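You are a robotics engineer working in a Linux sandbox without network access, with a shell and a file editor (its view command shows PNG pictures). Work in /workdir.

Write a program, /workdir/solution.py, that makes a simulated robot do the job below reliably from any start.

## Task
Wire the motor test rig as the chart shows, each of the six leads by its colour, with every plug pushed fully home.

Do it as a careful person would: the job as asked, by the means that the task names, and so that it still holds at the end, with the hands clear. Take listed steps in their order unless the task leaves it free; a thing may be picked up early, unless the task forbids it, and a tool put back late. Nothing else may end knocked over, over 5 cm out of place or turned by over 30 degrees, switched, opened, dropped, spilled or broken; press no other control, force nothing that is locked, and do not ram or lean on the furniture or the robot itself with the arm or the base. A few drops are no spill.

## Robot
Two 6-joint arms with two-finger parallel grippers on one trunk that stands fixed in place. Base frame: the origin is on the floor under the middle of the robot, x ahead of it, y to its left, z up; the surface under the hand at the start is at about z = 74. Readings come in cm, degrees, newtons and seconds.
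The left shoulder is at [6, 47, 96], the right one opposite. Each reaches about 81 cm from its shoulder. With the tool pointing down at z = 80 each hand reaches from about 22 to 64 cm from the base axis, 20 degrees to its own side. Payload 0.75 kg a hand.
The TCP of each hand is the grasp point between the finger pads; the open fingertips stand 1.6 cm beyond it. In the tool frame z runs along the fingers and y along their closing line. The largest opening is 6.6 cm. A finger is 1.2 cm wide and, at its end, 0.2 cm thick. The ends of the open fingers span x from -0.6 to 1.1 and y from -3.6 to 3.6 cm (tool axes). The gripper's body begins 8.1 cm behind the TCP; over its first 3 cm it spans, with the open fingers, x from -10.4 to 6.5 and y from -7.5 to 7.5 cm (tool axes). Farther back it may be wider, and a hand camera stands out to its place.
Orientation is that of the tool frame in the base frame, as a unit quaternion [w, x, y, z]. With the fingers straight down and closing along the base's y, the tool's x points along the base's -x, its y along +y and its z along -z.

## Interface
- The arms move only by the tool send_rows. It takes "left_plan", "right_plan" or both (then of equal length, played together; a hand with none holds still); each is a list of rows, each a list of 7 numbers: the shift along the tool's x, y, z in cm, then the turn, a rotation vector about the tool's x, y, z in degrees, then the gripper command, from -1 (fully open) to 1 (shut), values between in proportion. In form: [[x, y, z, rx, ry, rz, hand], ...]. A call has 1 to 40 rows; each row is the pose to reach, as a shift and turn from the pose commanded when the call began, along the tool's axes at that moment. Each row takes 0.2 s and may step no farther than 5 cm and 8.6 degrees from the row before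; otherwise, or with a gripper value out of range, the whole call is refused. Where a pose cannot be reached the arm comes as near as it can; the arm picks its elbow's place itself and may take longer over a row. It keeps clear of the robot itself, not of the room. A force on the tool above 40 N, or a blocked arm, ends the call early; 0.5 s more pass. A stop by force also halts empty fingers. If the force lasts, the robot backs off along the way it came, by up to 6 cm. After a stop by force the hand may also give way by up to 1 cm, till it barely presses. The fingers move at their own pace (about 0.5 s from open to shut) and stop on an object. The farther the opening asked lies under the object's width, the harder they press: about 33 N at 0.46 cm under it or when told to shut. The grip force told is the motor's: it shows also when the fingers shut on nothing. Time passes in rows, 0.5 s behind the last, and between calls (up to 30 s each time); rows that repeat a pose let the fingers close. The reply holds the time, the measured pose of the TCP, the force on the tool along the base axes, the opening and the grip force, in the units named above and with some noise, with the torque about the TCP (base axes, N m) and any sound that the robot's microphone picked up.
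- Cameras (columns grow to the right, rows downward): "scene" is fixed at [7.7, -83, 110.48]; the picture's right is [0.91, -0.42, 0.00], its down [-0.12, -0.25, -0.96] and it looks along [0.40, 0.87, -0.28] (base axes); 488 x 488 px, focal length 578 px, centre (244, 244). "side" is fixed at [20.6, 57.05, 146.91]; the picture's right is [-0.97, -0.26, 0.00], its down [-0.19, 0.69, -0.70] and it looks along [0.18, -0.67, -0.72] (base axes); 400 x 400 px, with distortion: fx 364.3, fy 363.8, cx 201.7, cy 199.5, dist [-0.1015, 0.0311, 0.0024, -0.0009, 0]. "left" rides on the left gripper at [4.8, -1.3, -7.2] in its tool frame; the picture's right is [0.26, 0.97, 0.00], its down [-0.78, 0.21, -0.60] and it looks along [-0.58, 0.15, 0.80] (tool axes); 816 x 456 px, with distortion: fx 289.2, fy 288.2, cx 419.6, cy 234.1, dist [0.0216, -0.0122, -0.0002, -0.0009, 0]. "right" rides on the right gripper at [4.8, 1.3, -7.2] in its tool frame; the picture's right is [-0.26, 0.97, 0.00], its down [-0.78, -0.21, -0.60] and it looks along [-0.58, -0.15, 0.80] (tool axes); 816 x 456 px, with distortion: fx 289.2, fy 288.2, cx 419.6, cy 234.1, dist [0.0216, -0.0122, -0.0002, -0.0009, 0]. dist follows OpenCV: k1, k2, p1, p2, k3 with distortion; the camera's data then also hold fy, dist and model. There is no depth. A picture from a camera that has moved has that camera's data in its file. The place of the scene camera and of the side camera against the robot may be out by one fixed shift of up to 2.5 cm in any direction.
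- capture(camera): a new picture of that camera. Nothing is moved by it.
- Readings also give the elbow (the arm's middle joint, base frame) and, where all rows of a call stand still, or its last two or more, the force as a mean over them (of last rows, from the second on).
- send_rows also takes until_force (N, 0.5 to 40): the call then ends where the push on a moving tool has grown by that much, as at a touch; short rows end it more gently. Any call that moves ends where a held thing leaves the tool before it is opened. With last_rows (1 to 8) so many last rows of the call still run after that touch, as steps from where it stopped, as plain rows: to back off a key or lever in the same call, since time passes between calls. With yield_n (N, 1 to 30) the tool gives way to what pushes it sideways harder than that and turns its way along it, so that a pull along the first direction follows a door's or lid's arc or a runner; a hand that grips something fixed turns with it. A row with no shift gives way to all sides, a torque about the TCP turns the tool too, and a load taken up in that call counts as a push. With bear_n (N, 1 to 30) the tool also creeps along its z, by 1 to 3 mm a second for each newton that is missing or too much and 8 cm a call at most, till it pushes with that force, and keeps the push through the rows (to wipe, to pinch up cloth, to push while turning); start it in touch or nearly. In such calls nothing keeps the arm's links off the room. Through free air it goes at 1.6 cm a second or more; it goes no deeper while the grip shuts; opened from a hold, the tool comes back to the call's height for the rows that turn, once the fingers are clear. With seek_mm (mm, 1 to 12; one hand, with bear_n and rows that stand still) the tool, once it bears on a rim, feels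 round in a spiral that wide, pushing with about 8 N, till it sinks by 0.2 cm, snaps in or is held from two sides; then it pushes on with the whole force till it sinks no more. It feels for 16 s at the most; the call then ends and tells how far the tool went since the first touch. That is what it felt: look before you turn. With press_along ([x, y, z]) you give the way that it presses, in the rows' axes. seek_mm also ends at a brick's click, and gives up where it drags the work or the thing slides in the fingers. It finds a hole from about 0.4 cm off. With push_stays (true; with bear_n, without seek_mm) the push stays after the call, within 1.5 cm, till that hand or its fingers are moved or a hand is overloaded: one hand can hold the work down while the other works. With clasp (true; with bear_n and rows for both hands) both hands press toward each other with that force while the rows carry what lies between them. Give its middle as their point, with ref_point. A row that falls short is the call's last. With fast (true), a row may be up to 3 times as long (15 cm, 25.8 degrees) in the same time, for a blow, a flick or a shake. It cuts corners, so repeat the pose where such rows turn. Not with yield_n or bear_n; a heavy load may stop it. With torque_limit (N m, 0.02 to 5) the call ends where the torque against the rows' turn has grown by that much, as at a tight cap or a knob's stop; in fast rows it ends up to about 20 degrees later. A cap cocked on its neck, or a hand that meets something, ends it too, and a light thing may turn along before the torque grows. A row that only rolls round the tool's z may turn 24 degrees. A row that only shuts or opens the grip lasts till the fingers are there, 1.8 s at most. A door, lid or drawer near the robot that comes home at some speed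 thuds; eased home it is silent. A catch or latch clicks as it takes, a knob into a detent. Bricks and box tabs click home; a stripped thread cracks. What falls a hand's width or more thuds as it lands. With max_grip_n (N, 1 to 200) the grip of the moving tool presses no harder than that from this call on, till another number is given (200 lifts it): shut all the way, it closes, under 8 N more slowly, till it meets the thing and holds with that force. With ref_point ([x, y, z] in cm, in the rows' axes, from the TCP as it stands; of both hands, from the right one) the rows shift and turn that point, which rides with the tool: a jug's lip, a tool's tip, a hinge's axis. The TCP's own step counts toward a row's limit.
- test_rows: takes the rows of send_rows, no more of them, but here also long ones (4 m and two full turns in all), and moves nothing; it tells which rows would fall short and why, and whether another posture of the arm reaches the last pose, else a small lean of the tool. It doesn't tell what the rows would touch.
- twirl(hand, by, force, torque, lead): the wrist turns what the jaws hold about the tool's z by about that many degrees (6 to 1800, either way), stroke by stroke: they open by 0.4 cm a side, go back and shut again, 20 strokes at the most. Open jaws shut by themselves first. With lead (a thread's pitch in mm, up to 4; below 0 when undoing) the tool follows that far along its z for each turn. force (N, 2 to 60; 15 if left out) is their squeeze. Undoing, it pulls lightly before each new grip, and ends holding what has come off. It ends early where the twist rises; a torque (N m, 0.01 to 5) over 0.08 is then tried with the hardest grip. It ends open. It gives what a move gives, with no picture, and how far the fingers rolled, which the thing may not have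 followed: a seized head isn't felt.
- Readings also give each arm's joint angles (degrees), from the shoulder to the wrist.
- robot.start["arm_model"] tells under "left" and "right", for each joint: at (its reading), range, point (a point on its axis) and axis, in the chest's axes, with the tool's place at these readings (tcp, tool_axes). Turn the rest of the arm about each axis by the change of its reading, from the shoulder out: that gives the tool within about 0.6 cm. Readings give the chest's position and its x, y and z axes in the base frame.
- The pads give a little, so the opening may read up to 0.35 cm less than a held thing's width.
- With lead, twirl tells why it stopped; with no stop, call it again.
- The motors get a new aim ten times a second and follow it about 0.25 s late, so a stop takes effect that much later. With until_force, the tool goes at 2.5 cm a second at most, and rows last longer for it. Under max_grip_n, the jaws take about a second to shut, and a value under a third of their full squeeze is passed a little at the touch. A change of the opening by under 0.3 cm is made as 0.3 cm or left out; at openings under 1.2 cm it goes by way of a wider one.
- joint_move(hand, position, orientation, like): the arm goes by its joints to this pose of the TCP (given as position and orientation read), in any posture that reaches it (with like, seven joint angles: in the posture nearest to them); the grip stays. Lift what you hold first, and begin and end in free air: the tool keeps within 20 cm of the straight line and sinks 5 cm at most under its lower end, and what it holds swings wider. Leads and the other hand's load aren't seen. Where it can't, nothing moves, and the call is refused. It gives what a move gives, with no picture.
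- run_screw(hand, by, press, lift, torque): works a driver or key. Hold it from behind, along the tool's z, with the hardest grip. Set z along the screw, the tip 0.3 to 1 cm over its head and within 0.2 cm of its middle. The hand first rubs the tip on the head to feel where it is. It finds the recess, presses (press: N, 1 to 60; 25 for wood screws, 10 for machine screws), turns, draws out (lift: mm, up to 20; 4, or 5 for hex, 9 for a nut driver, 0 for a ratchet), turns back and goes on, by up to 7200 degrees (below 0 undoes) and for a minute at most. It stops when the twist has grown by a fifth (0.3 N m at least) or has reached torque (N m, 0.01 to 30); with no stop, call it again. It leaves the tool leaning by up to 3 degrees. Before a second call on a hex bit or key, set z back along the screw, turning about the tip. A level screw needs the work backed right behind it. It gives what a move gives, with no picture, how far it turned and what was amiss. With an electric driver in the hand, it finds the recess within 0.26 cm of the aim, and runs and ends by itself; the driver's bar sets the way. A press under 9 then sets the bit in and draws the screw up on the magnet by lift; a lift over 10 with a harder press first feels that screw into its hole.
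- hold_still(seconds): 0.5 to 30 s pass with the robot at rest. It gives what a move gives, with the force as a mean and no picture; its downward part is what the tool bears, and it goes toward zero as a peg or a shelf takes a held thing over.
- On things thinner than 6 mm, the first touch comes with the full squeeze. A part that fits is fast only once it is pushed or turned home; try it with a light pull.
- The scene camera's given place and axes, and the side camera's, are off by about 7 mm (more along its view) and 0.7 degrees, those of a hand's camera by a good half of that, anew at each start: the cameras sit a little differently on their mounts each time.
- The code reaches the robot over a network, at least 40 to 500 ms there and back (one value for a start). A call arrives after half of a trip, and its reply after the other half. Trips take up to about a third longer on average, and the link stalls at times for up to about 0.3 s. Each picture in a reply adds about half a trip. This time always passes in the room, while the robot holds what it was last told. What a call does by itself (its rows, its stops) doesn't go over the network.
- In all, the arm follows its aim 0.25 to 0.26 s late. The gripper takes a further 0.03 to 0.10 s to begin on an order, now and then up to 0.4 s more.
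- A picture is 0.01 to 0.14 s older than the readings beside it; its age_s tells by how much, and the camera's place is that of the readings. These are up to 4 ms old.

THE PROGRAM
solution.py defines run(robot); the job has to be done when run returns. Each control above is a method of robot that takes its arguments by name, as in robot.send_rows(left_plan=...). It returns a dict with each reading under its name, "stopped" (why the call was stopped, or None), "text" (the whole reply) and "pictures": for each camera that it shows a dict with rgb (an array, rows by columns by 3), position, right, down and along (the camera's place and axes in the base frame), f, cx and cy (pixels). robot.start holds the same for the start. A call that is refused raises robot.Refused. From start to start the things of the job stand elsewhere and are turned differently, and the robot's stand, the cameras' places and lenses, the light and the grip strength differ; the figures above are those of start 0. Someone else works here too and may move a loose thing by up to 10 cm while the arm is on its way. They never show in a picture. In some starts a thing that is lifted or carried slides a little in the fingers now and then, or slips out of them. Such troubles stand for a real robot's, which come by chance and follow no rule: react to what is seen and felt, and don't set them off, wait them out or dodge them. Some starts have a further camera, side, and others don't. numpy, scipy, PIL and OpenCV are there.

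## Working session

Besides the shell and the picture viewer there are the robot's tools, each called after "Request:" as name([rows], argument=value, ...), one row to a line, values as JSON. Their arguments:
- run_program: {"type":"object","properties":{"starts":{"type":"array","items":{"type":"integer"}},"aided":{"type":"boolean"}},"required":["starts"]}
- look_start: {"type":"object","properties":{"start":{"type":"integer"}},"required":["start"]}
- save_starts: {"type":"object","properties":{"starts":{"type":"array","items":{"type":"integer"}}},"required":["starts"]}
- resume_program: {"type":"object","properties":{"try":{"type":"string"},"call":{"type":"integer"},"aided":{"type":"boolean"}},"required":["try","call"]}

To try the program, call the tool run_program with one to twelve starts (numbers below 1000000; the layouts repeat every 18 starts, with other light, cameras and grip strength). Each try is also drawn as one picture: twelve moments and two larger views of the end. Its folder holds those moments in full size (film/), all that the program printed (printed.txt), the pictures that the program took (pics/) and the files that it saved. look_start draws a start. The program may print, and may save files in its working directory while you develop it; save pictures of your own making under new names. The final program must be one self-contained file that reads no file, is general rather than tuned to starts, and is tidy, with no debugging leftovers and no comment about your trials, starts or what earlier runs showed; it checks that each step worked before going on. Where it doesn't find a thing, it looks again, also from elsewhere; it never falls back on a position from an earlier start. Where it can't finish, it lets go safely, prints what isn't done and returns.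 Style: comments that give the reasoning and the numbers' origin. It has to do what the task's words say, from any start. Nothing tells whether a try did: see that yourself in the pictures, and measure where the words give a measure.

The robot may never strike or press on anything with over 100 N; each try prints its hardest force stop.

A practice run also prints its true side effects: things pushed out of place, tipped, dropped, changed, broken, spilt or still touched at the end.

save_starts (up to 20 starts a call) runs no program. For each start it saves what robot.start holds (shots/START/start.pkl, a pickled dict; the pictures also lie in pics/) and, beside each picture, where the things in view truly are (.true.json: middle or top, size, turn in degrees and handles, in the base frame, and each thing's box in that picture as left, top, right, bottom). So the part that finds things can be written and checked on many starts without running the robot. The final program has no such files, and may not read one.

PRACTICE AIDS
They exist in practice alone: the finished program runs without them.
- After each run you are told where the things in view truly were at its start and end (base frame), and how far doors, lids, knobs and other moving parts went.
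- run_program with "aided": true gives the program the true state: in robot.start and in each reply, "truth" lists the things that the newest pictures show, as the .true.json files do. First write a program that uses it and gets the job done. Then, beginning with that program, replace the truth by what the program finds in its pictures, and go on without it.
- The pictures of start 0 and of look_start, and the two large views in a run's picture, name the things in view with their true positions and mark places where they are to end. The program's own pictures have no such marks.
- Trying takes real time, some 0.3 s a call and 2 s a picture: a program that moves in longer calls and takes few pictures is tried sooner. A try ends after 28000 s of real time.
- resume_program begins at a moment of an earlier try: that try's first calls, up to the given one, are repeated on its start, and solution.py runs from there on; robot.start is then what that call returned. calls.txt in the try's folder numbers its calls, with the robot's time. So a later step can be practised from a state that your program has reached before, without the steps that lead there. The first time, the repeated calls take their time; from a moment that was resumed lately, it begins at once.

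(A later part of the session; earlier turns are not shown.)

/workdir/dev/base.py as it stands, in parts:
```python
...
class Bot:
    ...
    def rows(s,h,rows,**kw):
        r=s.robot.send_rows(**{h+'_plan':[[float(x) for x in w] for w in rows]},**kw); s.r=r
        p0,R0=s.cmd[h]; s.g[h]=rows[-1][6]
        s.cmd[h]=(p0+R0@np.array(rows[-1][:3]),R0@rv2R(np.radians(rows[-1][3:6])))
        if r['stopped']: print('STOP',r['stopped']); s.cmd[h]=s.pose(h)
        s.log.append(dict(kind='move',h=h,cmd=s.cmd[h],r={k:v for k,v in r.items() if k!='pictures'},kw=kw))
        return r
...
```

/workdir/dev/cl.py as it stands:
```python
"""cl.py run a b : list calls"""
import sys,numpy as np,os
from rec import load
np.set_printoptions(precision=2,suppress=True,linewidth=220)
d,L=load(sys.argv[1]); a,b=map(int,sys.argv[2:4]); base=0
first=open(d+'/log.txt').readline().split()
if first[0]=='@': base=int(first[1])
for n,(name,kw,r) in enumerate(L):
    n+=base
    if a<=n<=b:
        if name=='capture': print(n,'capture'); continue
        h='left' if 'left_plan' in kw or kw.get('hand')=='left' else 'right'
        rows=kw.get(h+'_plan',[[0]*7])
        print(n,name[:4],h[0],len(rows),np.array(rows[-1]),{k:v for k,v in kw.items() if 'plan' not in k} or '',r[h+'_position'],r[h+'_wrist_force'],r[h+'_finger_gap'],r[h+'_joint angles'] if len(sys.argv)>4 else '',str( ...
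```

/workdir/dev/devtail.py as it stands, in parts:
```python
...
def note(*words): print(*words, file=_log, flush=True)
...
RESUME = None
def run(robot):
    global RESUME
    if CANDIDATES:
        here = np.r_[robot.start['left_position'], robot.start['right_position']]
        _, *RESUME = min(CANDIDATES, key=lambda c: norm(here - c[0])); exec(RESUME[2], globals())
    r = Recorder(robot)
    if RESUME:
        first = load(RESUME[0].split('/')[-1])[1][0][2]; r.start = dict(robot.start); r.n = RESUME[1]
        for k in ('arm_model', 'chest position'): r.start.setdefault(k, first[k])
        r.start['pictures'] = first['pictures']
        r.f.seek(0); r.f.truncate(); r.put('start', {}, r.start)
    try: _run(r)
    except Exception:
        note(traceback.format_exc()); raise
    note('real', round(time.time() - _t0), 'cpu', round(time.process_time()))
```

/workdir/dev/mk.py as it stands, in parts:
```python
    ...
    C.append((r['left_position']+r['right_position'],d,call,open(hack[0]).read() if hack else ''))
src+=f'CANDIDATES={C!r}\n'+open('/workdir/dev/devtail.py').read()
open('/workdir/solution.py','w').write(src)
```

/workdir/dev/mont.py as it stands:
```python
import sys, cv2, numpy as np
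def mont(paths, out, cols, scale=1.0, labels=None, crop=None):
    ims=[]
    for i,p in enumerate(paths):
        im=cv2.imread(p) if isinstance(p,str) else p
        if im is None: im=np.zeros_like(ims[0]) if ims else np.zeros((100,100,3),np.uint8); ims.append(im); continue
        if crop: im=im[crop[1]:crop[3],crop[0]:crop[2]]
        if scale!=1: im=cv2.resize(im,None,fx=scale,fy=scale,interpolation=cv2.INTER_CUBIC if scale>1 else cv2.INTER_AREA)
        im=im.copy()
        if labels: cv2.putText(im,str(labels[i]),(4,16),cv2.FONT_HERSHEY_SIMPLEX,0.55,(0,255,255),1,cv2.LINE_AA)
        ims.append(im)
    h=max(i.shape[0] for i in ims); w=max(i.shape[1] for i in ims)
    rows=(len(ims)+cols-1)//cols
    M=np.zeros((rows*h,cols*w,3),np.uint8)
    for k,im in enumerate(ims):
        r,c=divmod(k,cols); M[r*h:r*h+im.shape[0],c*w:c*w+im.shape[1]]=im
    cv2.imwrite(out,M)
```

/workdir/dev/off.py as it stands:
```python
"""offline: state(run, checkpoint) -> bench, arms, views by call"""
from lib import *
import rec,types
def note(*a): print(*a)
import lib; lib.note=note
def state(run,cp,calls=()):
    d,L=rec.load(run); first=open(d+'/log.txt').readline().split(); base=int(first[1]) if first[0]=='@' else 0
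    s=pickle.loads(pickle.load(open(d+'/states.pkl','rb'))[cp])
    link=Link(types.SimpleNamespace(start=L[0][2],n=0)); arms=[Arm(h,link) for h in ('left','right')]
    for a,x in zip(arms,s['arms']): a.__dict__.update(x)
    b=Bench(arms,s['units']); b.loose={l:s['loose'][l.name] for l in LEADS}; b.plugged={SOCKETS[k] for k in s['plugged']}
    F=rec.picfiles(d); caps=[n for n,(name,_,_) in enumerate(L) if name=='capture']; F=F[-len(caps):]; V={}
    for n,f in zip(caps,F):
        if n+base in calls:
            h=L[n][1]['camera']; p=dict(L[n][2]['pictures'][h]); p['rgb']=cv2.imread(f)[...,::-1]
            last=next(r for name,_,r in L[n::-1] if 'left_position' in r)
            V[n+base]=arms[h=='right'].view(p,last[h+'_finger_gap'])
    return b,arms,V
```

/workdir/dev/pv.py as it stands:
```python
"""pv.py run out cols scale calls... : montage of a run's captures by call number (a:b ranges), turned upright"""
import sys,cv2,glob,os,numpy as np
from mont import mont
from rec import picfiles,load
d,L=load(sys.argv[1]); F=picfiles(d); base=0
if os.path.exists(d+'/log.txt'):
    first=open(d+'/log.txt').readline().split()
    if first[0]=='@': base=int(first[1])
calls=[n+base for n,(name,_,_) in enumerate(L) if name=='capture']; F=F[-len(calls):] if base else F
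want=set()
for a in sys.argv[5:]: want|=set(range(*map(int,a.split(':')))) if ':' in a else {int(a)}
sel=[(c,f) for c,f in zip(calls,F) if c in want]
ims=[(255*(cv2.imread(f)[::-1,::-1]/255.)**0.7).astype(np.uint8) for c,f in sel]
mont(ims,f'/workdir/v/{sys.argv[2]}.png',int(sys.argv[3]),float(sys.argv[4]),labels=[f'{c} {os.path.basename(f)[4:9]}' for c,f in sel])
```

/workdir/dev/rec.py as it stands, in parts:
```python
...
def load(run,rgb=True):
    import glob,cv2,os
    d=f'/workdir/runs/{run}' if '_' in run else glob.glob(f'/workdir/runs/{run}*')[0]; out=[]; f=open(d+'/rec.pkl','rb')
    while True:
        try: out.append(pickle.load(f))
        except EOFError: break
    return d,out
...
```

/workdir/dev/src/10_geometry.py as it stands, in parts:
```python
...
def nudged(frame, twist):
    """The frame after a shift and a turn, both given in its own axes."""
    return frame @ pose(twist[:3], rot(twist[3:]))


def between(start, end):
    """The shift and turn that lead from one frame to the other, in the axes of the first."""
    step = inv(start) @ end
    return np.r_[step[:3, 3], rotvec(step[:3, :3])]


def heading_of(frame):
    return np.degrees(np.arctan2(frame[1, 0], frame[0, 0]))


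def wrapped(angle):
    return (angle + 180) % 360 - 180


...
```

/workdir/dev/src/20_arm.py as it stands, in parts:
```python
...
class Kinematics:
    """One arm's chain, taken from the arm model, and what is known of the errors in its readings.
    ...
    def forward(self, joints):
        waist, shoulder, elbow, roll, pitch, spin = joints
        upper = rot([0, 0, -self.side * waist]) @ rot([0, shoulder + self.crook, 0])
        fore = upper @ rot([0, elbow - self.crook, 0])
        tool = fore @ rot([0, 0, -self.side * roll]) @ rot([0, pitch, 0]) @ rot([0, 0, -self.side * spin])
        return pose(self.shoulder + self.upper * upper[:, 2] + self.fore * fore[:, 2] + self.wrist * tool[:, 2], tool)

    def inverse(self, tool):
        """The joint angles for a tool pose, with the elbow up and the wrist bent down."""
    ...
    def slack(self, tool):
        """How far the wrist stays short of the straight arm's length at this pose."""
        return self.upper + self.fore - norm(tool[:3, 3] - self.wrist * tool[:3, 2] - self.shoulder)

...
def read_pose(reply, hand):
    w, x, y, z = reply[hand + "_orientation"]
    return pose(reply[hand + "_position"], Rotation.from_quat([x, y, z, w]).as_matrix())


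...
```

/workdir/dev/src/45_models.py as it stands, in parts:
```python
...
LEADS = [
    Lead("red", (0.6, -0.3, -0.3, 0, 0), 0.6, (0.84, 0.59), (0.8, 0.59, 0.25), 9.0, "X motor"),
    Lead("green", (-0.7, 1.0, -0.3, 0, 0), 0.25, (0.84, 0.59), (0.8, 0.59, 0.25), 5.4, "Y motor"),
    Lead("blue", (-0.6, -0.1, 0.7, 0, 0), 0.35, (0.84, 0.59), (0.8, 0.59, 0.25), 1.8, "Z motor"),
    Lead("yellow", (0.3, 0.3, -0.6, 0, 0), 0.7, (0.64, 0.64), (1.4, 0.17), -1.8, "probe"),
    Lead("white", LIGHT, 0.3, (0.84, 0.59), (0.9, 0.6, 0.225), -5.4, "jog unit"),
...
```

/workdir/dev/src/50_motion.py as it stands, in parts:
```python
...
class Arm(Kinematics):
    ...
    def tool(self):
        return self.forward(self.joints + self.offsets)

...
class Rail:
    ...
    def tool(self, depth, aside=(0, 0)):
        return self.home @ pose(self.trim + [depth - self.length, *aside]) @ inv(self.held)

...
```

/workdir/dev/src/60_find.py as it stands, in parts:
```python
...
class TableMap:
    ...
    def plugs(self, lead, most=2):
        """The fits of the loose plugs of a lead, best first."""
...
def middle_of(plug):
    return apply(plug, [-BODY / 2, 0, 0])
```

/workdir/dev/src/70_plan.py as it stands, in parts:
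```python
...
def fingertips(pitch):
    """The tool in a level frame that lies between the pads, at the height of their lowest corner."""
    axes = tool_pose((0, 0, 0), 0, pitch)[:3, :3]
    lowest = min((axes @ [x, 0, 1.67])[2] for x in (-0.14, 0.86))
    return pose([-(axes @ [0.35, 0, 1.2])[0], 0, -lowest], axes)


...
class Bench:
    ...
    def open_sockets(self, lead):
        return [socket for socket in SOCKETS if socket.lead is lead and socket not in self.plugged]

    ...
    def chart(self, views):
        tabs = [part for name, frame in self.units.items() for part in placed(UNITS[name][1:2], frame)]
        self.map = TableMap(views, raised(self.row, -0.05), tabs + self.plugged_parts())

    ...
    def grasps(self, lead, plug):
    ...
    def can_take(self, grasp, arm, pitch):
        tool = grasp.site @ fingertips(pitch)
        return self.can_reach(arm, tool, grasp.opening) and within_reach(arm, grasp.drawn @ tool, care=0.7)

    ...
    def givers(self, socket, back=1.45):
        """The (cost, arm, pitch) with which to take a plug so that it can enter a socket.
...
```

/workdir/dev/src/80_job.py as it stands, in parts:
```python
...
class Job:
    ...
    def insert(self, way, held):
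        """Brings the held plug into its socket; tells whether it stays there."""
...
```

View /workdir/v/a.png

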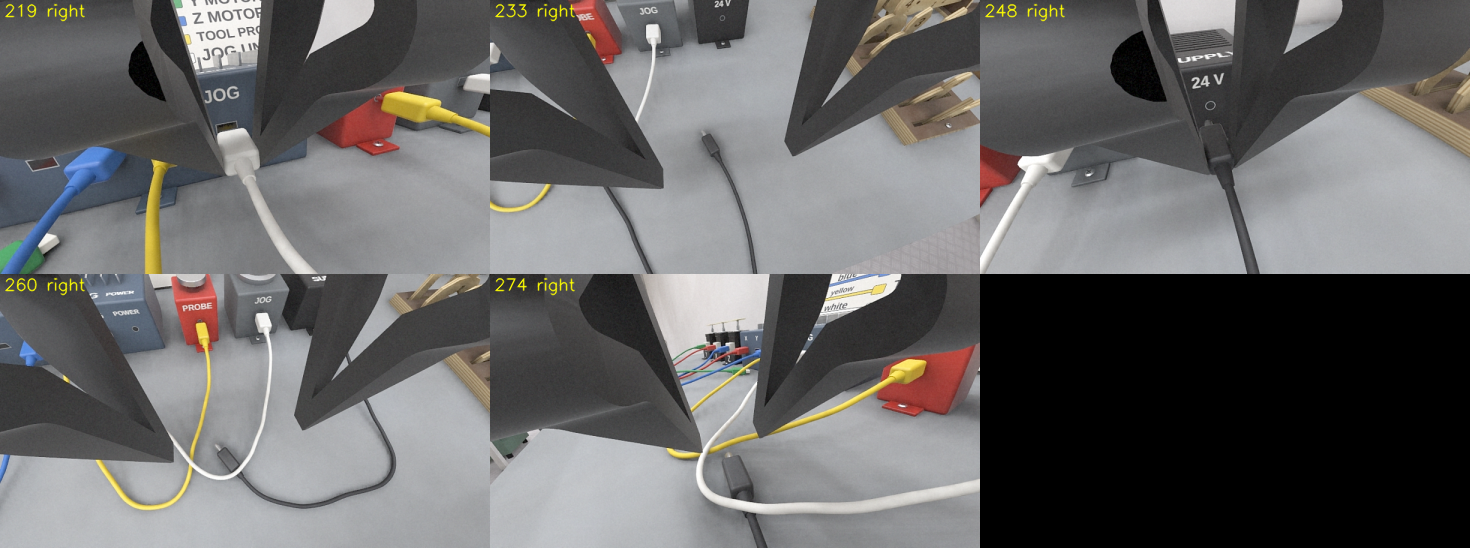

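View /workdir/v/b.png

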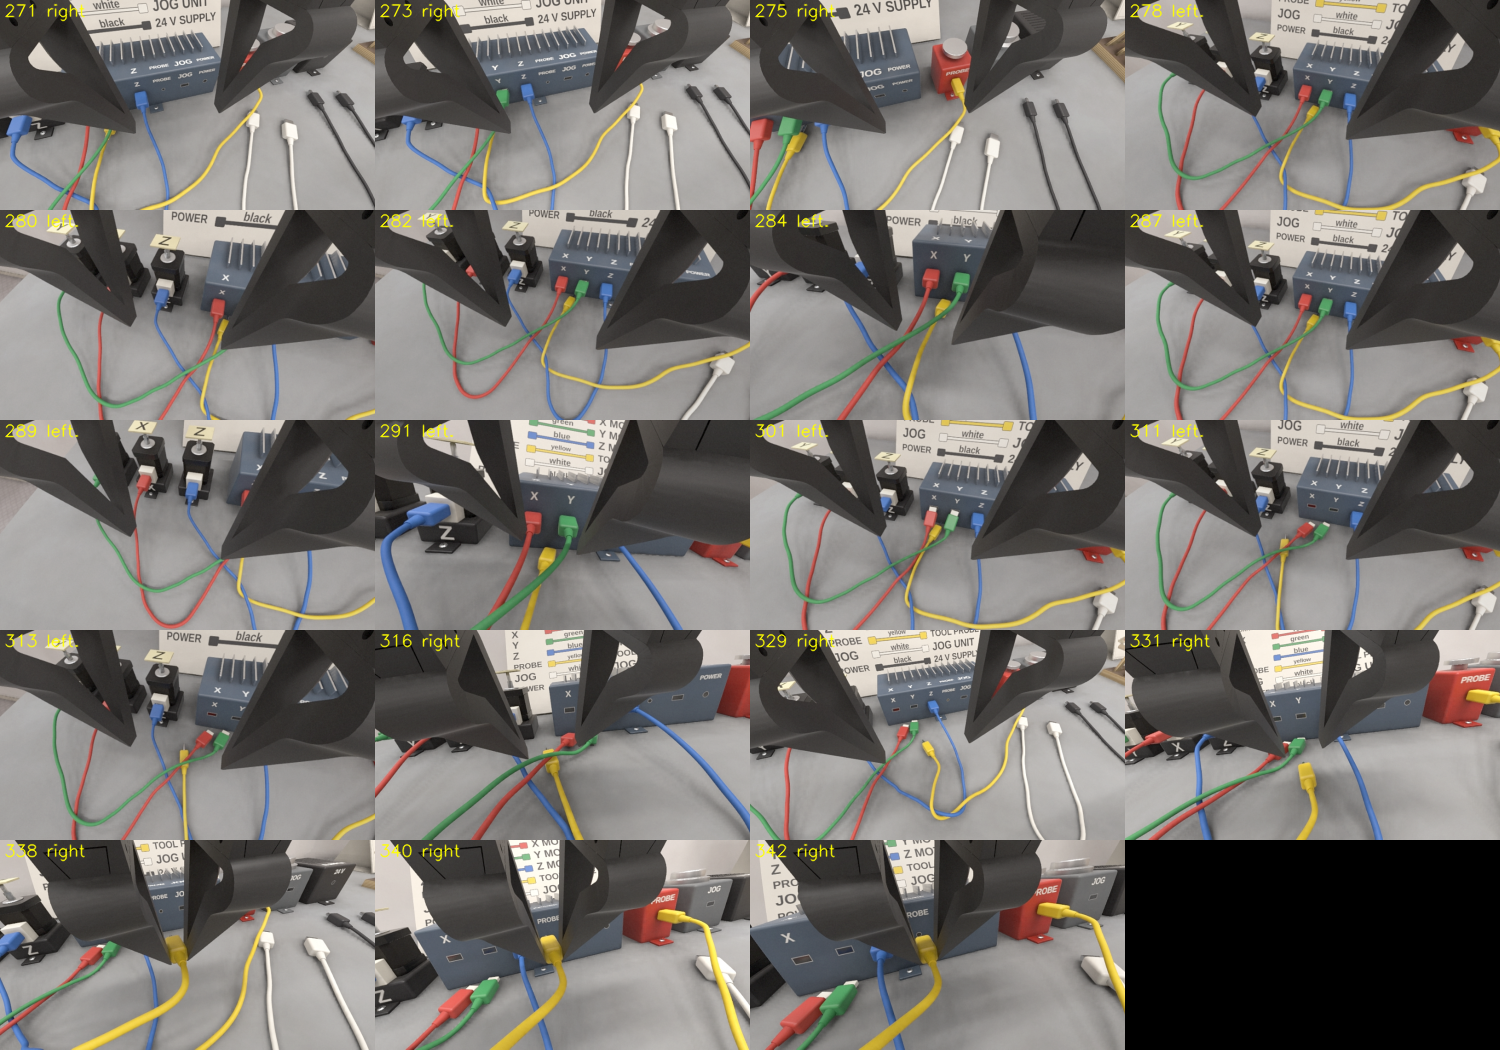

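```bash
cd /workdir/dev; sed -i '1i @ 193 0 0' /workdir/runs/017_start39/log.txt; sed -i '1i @ 552 0 0' /workdir/runs/019_start42/log.txt; python - <<'E'
p='/workdir/dev/devtail.py'; s=open(p).read()
s=s.replace("r.start = dict(robot.start); r.n = RESUME[1]","r.start = dict(robot.start); r.n = RESUME[1]; note('@', r.n, 0, 0)")
open(p,'w').write(s)
E
python pv.py 017_start39 a 3 0.6 218:220 233:235 247:249 260:262 274:276 291:294; cat > pl4.py <<'E'
from off import *
for cp in (216,231):
    b,arms,V=state('017_start39',cp,range(cp,cp+4)); lead=LEADS[1]; vs=[v for v in V.values() if v.tool[2,3]>84]
    b.chart(vs[:1]); p=b.map.plugs(lead,1)[0].frame; b.loose[lead]=[p]; sock=b.open_sockets(lead)[0]; print(middle_of(p),heading_of(p))
    for g in b.grasps(lead,p):
        if g.by_body and g.skew>=0: print(g.back,g.skew,round(g.opening,1),round(g.risk,2),round(g.draw),[pt for _,a,pt in b.givers(sock,g.back) if b.can_take(g,a,pt)],round(arms[1].slack(g.site@fingertips(30)),1),end=' | ')
    print()
E
OMP_NUM_THREADS=1 python pl4.py
```

```text
Traceback (most recent call last):
  File "/workdir/dev/pl4.py", line 4, in <module>
    b.chart(vs[:1]); p=b.map.plugs(lead,1)[0].frame; b.loose[lead]=[p]; sock=b.open_sockets(lead)[0]; print(middle_of(p),heading_of(p))
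    ~~~~~~~^^^^^^^^
  File "/workdir/dev/src/70_plan.py", line 137, in chart
    self.map = TableMap(views, raised(self.row, -0.05), tabs + self.plugged_parts())
               ~~~~~~~~^^^^^^^^^^^^^^^^^^^^^^^^^^^^^^^^^^^^^^^^^^^^^^^^^^^^^^^^^^^^^
  File "/workdir/dev/src/60_find.py", line 86, in __init__
    self.points = map_points((row[0, 3] - 34, min(sides) - 24), (row[0, 3] + 4, max(sides) + 24), self.level + 0.7)
                                              ~~~^^^^^^^
ValueError: min() iterable argument is empty
```

View /workdir/v/a.png

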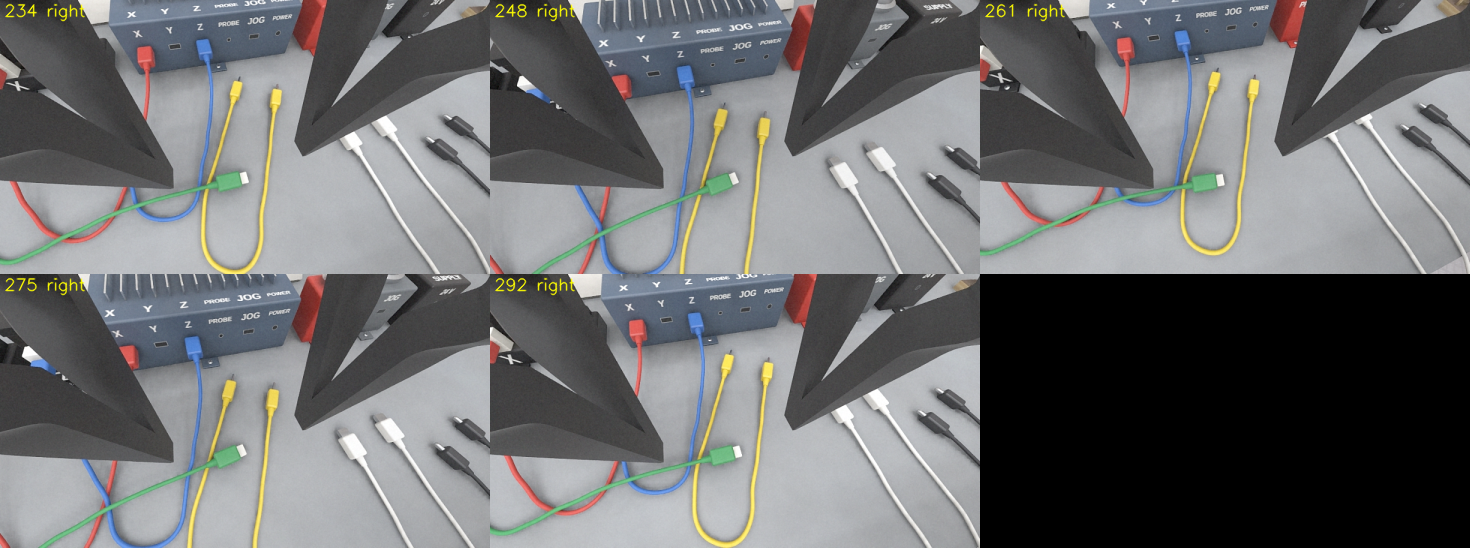

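```bash
cd /workdir/dev; sed -i 's/for cp in (216,231):/for cp in (231,245):/' pl4.py; OMP_NUM_THREADS=1 python pl4.py
```

```text
[38.93 -7.48 74.44] -90.70834502024012
1.45 0 2.7 0.0 0 [] 0.6 | 1.45 0 2.3 0.0 0 [] 0.6 | 1.45 12 3.0 0.08 0 [] 1.9 | 1.45 12 2.6 0.03 0 [] 1.9 | 1.45 24 3.5 0.38 0 [30, 35] 3.5 | 1.45 24 3.1 0.26 0 [30, 35] 3.5 | 1.0 0 2.7 0.0 0 [] 1.0 | 1.0 0 2.3 0.0 0 [] 1.0 | 1.0 12 3.0 0.02 0 [] 2.3 | 1.0 12 2.6 0.02 0 [] 2.3 | 1.0 24 3.5 0.19 0 [] 3.9 | 1.0 24 3.1 0.12 0 [] 3.9 | 2.0 0 2.7 0.23 0 [] 0.2 | 2.0 0 2.3 0.15 0 [] 0.2 | 2.0 12 3.0 0.43 0 [25] 1.5 | 2.0 12 2.6 0.33 0 [25] 1.5 | 2.0 24 3.5 0.74 0 [25, 30] 3.1 | 2.0 24 3.1 0.63 0 [25, 30] 3.1 | 
[42.91 -9.25 74.4 ] -82.5187789655348
1.45 0 2.7 0.12 0 [] 0.7 | 1.45 0 2.3 0.06 0 [] 0.7 | 1.45 12 3.0 0.33 0 [30] 2.3 | 1.45 12 2.6 0.22 0 [30] 2.3 | 1.45 24 3.5 0.71 0 [30, 35] 4.2 | 1.45 24 3.1 0.56 0 [30, 35] 4.2 | 1.0 0 2.7 0.0 0 [] 1.0 | 1.0 0 2.3 0.0 0 [] 1.0 | 1.0 12 3.0 0.05 0 [] 2.7 | 1.0 12 2.6 0.01 0 [] 2.7 | 1.0 24 3.5 0.43 0 [] 4.5 | 1.0 24 3.1 0.28 0 [] 4.5 | 2.0 0 2.7 0.51 0 [] 0.3 | 2.0 0 2.3 0.41 0 [] 0.3 | 2.0 12 3.0 0.65 0 [25] 1.9 | 2.0 12 2.6 0.54 0 [25] 1.9 | 2.0 24 3.5 0.85 0 [25, 30, 35] 3.8 | 2.0 24 3.1 0.81 0 [25, 30, 35] 3.8 | 
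```

```bash
cd /workdir/dev; grep -n -A14 "MISS 429" /workdir/runs/018_start36/log.txt | cut -c1-190; python cl.py 018_start36 420 439 j | cut -c1-230; python pv.py 018_start36 a 4 0.46 372:440
```

```text
131:  MISS 429 [ 3.95  2.54  1.35  2.05  4.95 -2.83] [ 4.11  2.92 -2.9   2.28  4.82  0.66]
132-  RESTATE [-0.03 -0.75  2.06  1.69  1.75  0.73]  axes: [[1.0, 0.0, 0.0], [0.0, 1.0, 0.0], [0.0, 0.0, 1.0]]
133-  MISS 431 [-0.04 -0.61  1.46  1.11  0.88  0.22] [-0.22  1.15  0.93 -0.23 -0.64 -0.21]
134-  in hand 0.4 160 [-0.03 -0.06  0.08 -0.01 -3.2  -2.07] 1.56 434
135-  in hand again 0.77 146 [ -0.78  -0.04   1.09   0.37 -44.51  -0.62]
136-  awkward -8.619691546557377 [ 33.06  80.51  11.21  23.67 122.25  38.06] False
137-  FAILED insert
138-@ 440 907 24
139-  refind white 1 [(array([ 46.27, -21.23,  74.63]), -34, -4)]
140-white ->  right 10 back 4.1  open 1.3 risk 0.0  STAGE [ 43.05 -25.4 ] 11 t 746.9 call 443
141-  hover (0, 0, 0) 0.73 0 [-0.   -0.03  0.04 -0.18  0.31 -0.66] 445
142-    stroke [ 0.16 -0.12  0.01] trim [0. 0. 0.]
143-    stroke [ 0.09 -0.04  0.04] trim [-0.14  0.1  -0.01]
144-    lower 0 [ 1.41 -0.03  0.   -0.34  0.09 -0.14] [-2.3, -1.1, 7.5]  448
145-  shut 0.2 [-2.5, -1.6, 8.2]
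420 send r 9 [-0.05 -0.07 -0.02 -0.01 -0.    0.    1.  ]  [48.71, -11.33, 79.3] [-9.1, -6.8, 1.3] 1.56 [39.2, 52.0, 0.0, 58.6, 1.9, 68.7, 44.1]  
421 send r 5 [-3.46 -1.9  -0.63 -0.36 -2.23  2.39  1.  ]  [49.21, -11.33, 79.31] [-22.2, -8.4, 3.7] 1.56 [38.9, 53.3, 0.0, 56.0, 2.0, 70.4, 44.0]  
422 send r 5 [-2.54 -1.49 -0.41 -0.17 -1.71  1.81  1.  ]  [49.6, -11.21, 78.77] [-29.4, -9.7, -2.5] 1.6 [38.8, 55.0, 0.0, 53.6, 1.8, 71.5, 43.8]  
423 send r 5 [-2.08 -1.52 -0.42 -0.12 -1.74  1.81  1.  ]  [50.24, -11.32, 78.79] [-31.2, -3.8, -2.8] 1.56 [38.3, 55.2, 0.0, 53.3, 1.6, 70.5, 44.1]  
424 send r 5 [-0.68  0.57 -0.68 -1.47 -1.7  -0.56  1.  ]  [50.28, -11.29, 78.76] [-34.7, -6.3, -1.5] 1.56 [38.3, 55.2, 0.0, 53.3, 1.6, 70.4, 44.2]  
425 send r 5 [-0.7   0.56 -0.67 -1.42 -1.74 -0.56  1.  ]  [50.22, -10.66, 79.22] [-10.6, -6.2, 1.1] 1.56 [38.8, 54.9, 0.0, 53.0, 1.8, 70.0, 44.0]  
426 send r 5 [-0.94  0.76 -0.85 -1.91 -2.29 -0.74  1.  ]  [50.32, -9.73, 79.34] [-12.2, -6.8, -0.1] 1.56 [39.5, 54.9, 0.0, 52.8, 1.7, 68.4, 43.9]  
427 send r 6 [ 9.53  2.78  2.65  4.9  11.7  -4.11  1.  ]  [46.0, -8.82, 78.22] [2.3, -9.3, 2.5] 1.56 [42.1, 56.0, 0.0, 53.0, 4.6, 74.7, 45.4]  
428 send r 4 [ 2.63 -0.12 -1.05 -0.27 -1.33  0.26  1.  ]  [40.47, -6.57, 78.69] [-4.9, -4.8, 0.6] 1.56 [47.7, 50.3, 0.0, 63.4, 5.3, 70.0, 46.9]  
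429 send r 3 [ 5.49  3.02 -3.2   1.41  4.89 -3.29  1.  ]  [36.28, -4.37, 81.12] [2.7, -0.1, -3.3] 1.56 [51.8, 50.1, 0.0, 59.2, 7.5, 79.2, 47.7]  
430 join r 1 [0 0 0 0 0 0 0] {'hand': 'right', 'position': [42.53196581570844, -7.8185726867501515, 83.49777354704435], 'orientation': [-0.035463297937280217, 0.02029262400416338, 0.9991428930114813, 0.00663650925448026], 'like': 
431 send r 3 [ 2.48 -3.23  2.05  0.3  11.75  3.96  1.  ]  [39.59, -11.37, 80.66] [3.4, 3.2, 0.6] 1.56 [42.1, 46.0, 0.0, 69.2, 11.7, 77.1, 44.5]  
432 capture
433 send r 3 [ -7.18   1.05  -0.21  -1.16 -15.99   0.45   1.  ]  [46.26, -11.02, 79.1] [-6.6, -4.8, 1.5] 1.56 [41.5, 49.8, 0.0, 63.3, 0.9, 67.9, 47.9]  
434 capture
435 send r 1 [ 1.71 -0.25 -0.62  0.05 -0.14 -0.    1.  ]  [44.68, -11.19, 78.54] [7.2, 7.2, -2.6] 1.56 [42.6, 48.1, 0.0, 67.9, 0.7, 65.7, 48.8]  
436 send r 1 [-0.    0.18 -2.66 -0.24  0.19 -0.66  1.  ]  [44.56, -11.32, 80.74] [0.8, 0.4, -4.3] 1.56 [42.6, 45.7, 0.0, 67.8, 0.7, 68.3, 48.6]  
437 send r 5 [ -0.23 -11.56   5.25  -2.36 -17.11  -9.22   1.  ]  [44.15, -22.09, 77.84] [1.1, 1.8, 4.5] 1.56 [36.6, 29.6, 0.0, 108.5, -17.4, 27.1, 48.1]  
438 send r 1 [ 0.33  0.16  1.39  0.04 -0.09 -0.09  1.  ]  [44.3, -22.0, 76.84] [-3.9, -3.0, 16.5] 1.6 [36.6, 31.1, 0.0, 108.4, -19.0, 25.4, 49.7]  
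439 send r 1 [ 0.    0.   -0.    0.   -0.   -0.   -0.15]  [43.88, -22.22, 75.83] [-3.4, -2.3, 1.4] 3.77 [36.7, 32.3, 0.0, 108.3, -18.5, 25.6, 49.5]  
```

View /workdir/v/a.png

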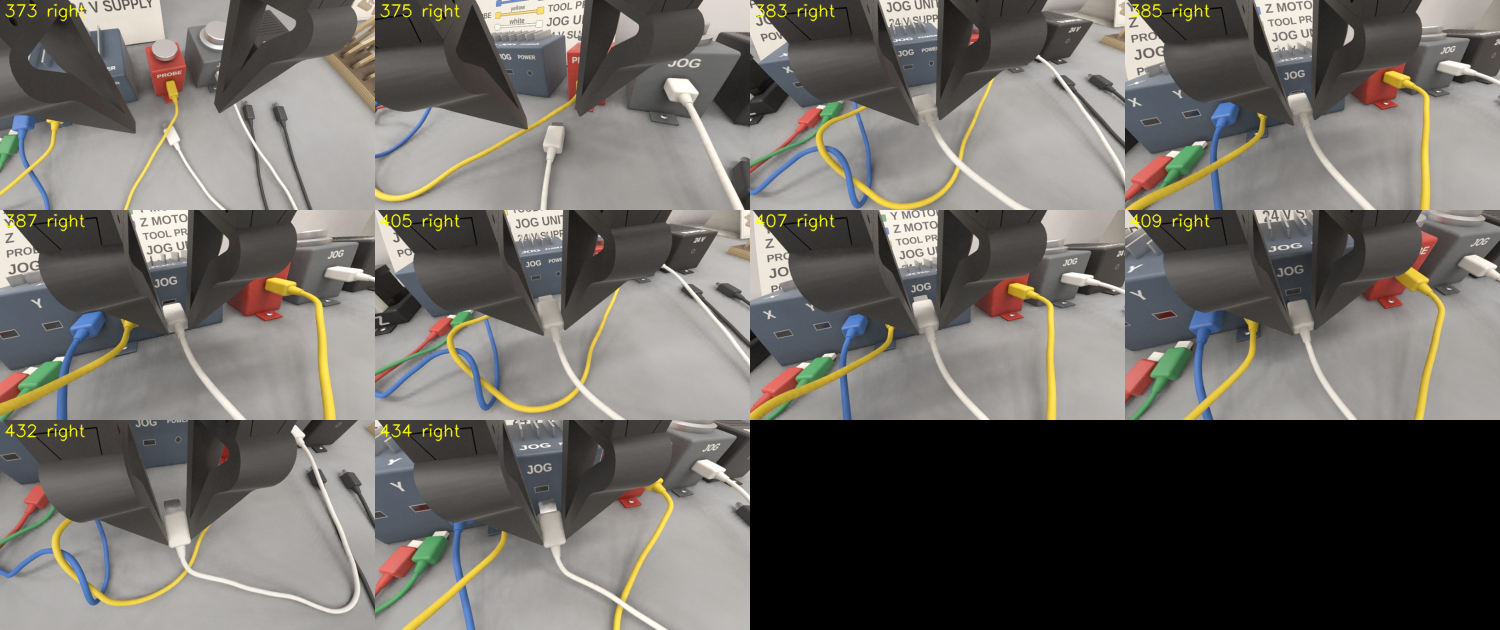

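```bash
cd /workdir/dev; cat > /tmp/t.py <<'E'
import sys; sys.path.insert(0,'/workdir/dev')
from lib import *
from rec import load
import re,glob
d,L=load('018_start36'); base=249
for n in (424,425,426): print(n,L[n-base][2]['time_s'],[l for l in L[n-base][2]['text'].split('\n') if not re.match(r'(left|right|chest|time)',l)], L[n-base][2]['stopped'])
print(open(d+'/calls.txt').read().split('\n')[424-base+249-1:424-base+249+2])
# lead of the command over the reading in the hardest pushes
s=L[0][2]; K=Kinematics('right',s)
for n in range(420,428):
    r=L[n-base][2]; rows=L[n-base][1]['right_plan']
    if n==420: C=K.forward(K.inverse(read_pose(r,'right')))
    else: C=nudged(C,np.array(rows[-1][:6]))
    print(n,wrapped(K.inverse(C)-K.inverse(read_pose(r,'right'))),between(read_pose(r,'right'),C),round(K.slack(C),1))
E
OMP_NUM_THREADS=1 python /tmp/t.py; grep -h "press 2[06]\|press 32\|press 40" /workdir/runs/01[5-9]_*/log.txt | cut -c1-150
```

```text
424 723.2 [] None
425 725.4 [] None
426 727.1 [] None
['424 723.2 s send_rows', '425 725.4 s send_rows', '426 727.1 s send_rows']
420 [ 0.  0. -0.  0.  0.  0.] [ 0.  0. -0. -0. -0. -0.] 5.1
421 [-3.04 -0.25 -0.56 -1.43 -1.33 -0.48] [-2.97 -1.93 -0.63 -0.51 -2.56  2.05] 4.5
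422 [-5.42 -1.42 -0.11 -2.29 -2.36 -0.53] [-5.03 -3.69 -1.68 -1.04 -4.47  4.09] 4.1
423 [-7.17 -1.83 -0.11 -3.11 -2.27 -0.85] [-6.41 -5.22 -2.14 -0.53 -5.33  5.21] 4.0
424 [-7.19 -2.33 -0.53 -3.11 -3.52 -1.56] [-7.04 -4.74 -2.9  -1.89 -6.98  4.48] 3.9
425 [-7.65 -2.39 -0.85 -3.47 -4.42 -1.92] [-7.81 -4.92 -3.24 -2.31 -8.31  4.39] 3.8
426 [-8.37 -3.01 -1.11 -3.41 -4.79 -2.48] [-8.67 -5.26 -4.08 -2.84 -9.45  4.45] 3.7
427 [-3.77 -1.2   0.01 -2.62 -3.22 -2.4 ] [-4.18 -2.15 -1.52 -1.5  -4.96  0.53] 4.0
    press 20 [ 1.11  0.13 -0.   -0.08 -0.21  0.29] [-28.7, 0.0, -0.8] snap 405
    press 20 [ 0.99  0.09  0.05 -0.09 -0.06  0.09] [-27.5, -5.1, -2.6] snap 73
    press 20 [ 0.9   0.14 -0.04  0.09  0.09  0.38] [-36.9, -7.8, 3.6] snap 548
    press 20 [ 0.97  0.06 -0.08 -0.18  0.14  0.31] [-25.6, 0.5, 0.1] snap 127
    press 20 [ 0.85  0.01 -0.06 -0.67  0.4   0.11] [1.7, 1.1, 5.9] snap 275
    press 20 [ 0.42 -0.03 -0.16  0.61  0.18 -0.31] [-0.7, 0.2, 0.3]  193
    press 20 [ 0.49  0.15  0.08  0.73 -0.03  0.08] [-0.6, 0.8, -0.3]  199
    press 20 [ 1.06 -0.01 -0.08 -0.08 -0.06 -0.74] [-28.2, 7.1, -1.3] snap 231
    press 20 [ 0.92 -0.04 -0.01 -0.   -0.27 -0.75] [-29.8, 6.5, 0.5] snap 273
    press 20 [ 1.09 -0.05  0.    0.01  0.09 -0.04] [-25.7, -1.6, -1.7] snap 324
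    press 20 [ 0.58  0.09 -0.52 -0.08  0.38  0.14] [4.3, 3.6, 1.3]  366
    press 20 [ 0.82 -0.23 -0.21 -0.04  0.26 -0.19] [-32.2, -6.9, -1.4]  372
    press 26 [ 1.94 -0.27  0.28  1.09 -1.35 -0.75] [-36.5, -10.7, -2.5]  373
    press 32 [ 1.91 -0.2   0.22  1.21 -1.24 -0.85] [0.2, 0.9, 0.5]  374
    press 20 [ 0.95  0.03 -0.17  1.   -0.2   0.75] [-31.1, -2.0, 0.1]  512
    press 26 [ 1.49  0.02  0.08  1.51 -1.37  0.03] [-35.6, -0.2, 0.3] snap 513
    press 20 [ 1.03  0.08  0.01  0.05  0.15 -0.19] [-26.4, 2.3, 1.5] snap 253
    press 20 [ 0.69  0.01 -0.48  0.15  0.5   0.19] [-33.4, -2.0, -3.2]  424
    press 26 [ 1.39 -0.04 -0.14  0.53 -0.77  0.02] [-37.5, -0.9, -4.9]  425
    press 32 [ 1.33  0.01 -0.18  0.41 -0.55  0.  ] [-2.1, -0.8, -0.3]  426
    press 20 [ 0.73  0.03 -0.39 -0.25  0.47  0.32] [-30.4, -1.2, -4.6]  660
    press 26 [ 1.46 -0.04 -0.03  0.2  -0.91  0.51] [-34.0, -0.1, -6.1]  661
    press 32 [ 1.43  0.03 -0.08  0.2  -0.66  0.51] [-2.6, -0.3, -0.9]  662
    press 20 [ 0.82  0.08  0.08 -0.19  0.17  0.15] [-33.7, -6.3, 3.0]  80
    press 26 [ 0.82  0.03  0.08 -0.19  0.17  0.15] [-3.3, -1.3, 5.1]  81
    press 20 [ 0.93  0.06 -0.08 -0.38 -0.25  0.84] [-24.8, -2.1, -0.6] snap 103
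    press 20 [ 0.93  0.1   0.01 -0.01  0.12  0.17] [-29.1, 4.6, 0.2] snap 207
    press 20 [ 1.09 -0.    0.05  0.02  0.2   0.04] [-27.9, -1.6, 3.2]  344
    press 26 [ 1.2  -0.04  0.06  0.27  0.04 -0.01] [-30.3, -0.4, 0.9] snap 345
    press 20 [ 0.7  -0.01  0.14  0.2  -0.14 -0.16] [-3.4, 3.6, 3.1]  107
    press 20 [ 0.99 -0.07 -0.09 -0.1  -0.28 -0.38] [-24.0, 1.7, -1.6] snap 125
    press 20 [ 1.55  0.03 -0.   -0.19  0.03  0.36] [-34.6, -9.1, 3.2] snap 338
    press 20 [ 1.15 -0.01 -0.07 -0.19 -0.28  0.69] [-24.9, -2.1, -2.2] snap 438
    press 20 [ 0.97  0.09 -0.03  0.46  0.31 -0.8 ] [-29.9, 3.4, 2.0] snap 128
    press 20 [ 0.96  0.13 -0.04  0.32 -0.05  0.07] [-31.5, 10.2, 3.2] snap 164
    press 20 [ 1.   -0.05  0.05 -0.33 -0.01  0.39] [-27.8, -2.8, -2.1] snap 102
    press 20 [ 1.29 -0.08 -0.43  0.04 -0.24 -0.82] [-31.2, -3.8, -2.8]  423
    press 26 [ 1.33 -0.05 -0.45  0.05 -0.35 -0.93] [-34.7, -6.3, -1.5]  424
    press 32 [ 1.27  0.63  0.05  0.84 -0.94 -0.35] [-10.6, -6.2, 1.1]  425
    press 40 [ 1.37  1.66  0.27  1.86 -2.33  0.63] [-12.2, -6.8, -0.1]  426
    press 20 [ 0.81 -0.    0.02 -0.39  0.01  0.06] [-4.3, -5.2, 0.3] snap 478
    press 20 [ 1.53  0.06  0.08 -0.06 -0.54 -0.54] [-22.9, 3.1, -0.6] snap 589
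```

```bash
cd /workdir/dev; cat > st2.py <<'E'
import sys,re,glob,numpy as np
np.set_printoptions(precision=2,suppress=True,linewidth=200)
S={'hover':[], 'aim':[]}; show=len(sys.argv)>2
for d in sorted(glob.glob(f'/workdir/runs/{sys.argv[1]}*')):
    cur=None; kind=None
    for l in open(d+'/log.txt'):
        t=l.strip()
        if t.startswith('stroke'):
            v=[float(x) for x in re.findall(r'-?\d+\.?\d*(?:e-?\d+)?',t)]
            if cur is None: cur=[]; S[kind].append((d[-11:],cur))
            cur.append(v)
        else:
            cur=None; kind='aim' if t.startswith('aim') else 'hover'
for k,v in S.items():
    print(k,np.bincount([len(c) for _,c in v]),'last',np.percentile([np.abs(c[-1][1:3]).max() for _,c in v],[50,90,100]),'first',np.percentile([np.abs(c[0][:3]).max() for _,c in v],[50,90,100]))
    if show:
        for d,c in v:
            if len(c)>=5: print(' ',d,*[np.array(x[:3]) for x in c])
E
python st2.py 016; python st2.py '01[789]' v
```

```text
hover [ 0 28 36 24  7 35] last [0.07 0.12 0.29] first [0.15 0.32 1.3 ]
aim [ 0  4 41 24 16 16] last [0.04 0.05 0.16] first [0.16 0.25 0.45]
hover [ 0  5 19  7  0  5] last [0.06 0.08 0.98] first [0.2  0.41 1.25]
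  017_start39 [-0.1   0.13 -0.02] [ 0.09 -0.14  0.18] [-0.1   0.13 -0.14] [ 0.35 -0.24  0.18] [-0.1   0.17 -0.02]
  017_start39 [-0.26  0.15  0.1 ] [-0.14  0.01 -0.02] [ 0.15 -0.11 -0.09] [-0.14  0.19  0.1 ] [ 0.08 -0.05 -0.02]
  018_start36 [-0.45  0.01  0.35] [ 0.16  0.22 -0.09] [-0.06 -0.09  0.12] [-0.03 -0.   -0.13] [0.09 0.01 0.02]
  018_start36 [-1.25 -0.32  0.35] [-0.96 -0.36  0.34] [-0.76 -0.42  0.28] [ 0.63 -0.19  0.14] [ 1.52  0.64 -0.98]
  019_start42 [ 0.05 -0.11  0.16] [ 0.11 -0.    0.05] [ 0.05 -0.05 -0.1 ] [-0.13 -0.02  0.08] [ 0.    0.06 -0.  ]
aim [0 0 8 5 2 5] last [0.03 0.06 0.11] first [0.18 0.27 0.28]
  017_start39 [-0.16  0.1   0.  ] [-0.04 -0.01 -0.06] [ 0.01 -0.05 -0.05] [0.04 0.09 0.11] [ 0.06 -0.06  0.06]
  017_start39 [-0.15  0.19 -0.04] [-0.05  0.06  0.02] [ 0.  -0.   0.1] [ 0.02 -0.05 -0.07] [ 0.    0.11 -0.03]
  018_start36 [-0.08  0.16 -0.2 ] [ 0.03 -0.1  -0.11] [ 0.06 -0.01  0.11] [-0.05  0.08 -0.02] [-0.08 -0.04 -0.01]
  018_start36 [ 0.03  0.01 -0.18] [-0.11 -0.03  0.1 ] [-0.02  0.04 -0.07] [-0.08  0.06  0.05] [0.03 0.04 0.06]
  018_start36 [-0.28  0.09 -0.  ] [-0.01 -0.03  0.06] [-0.04 -0.11 -0.03] [ 0.07  0.05 -0.07] [-0.09  0.02  0.06]
```

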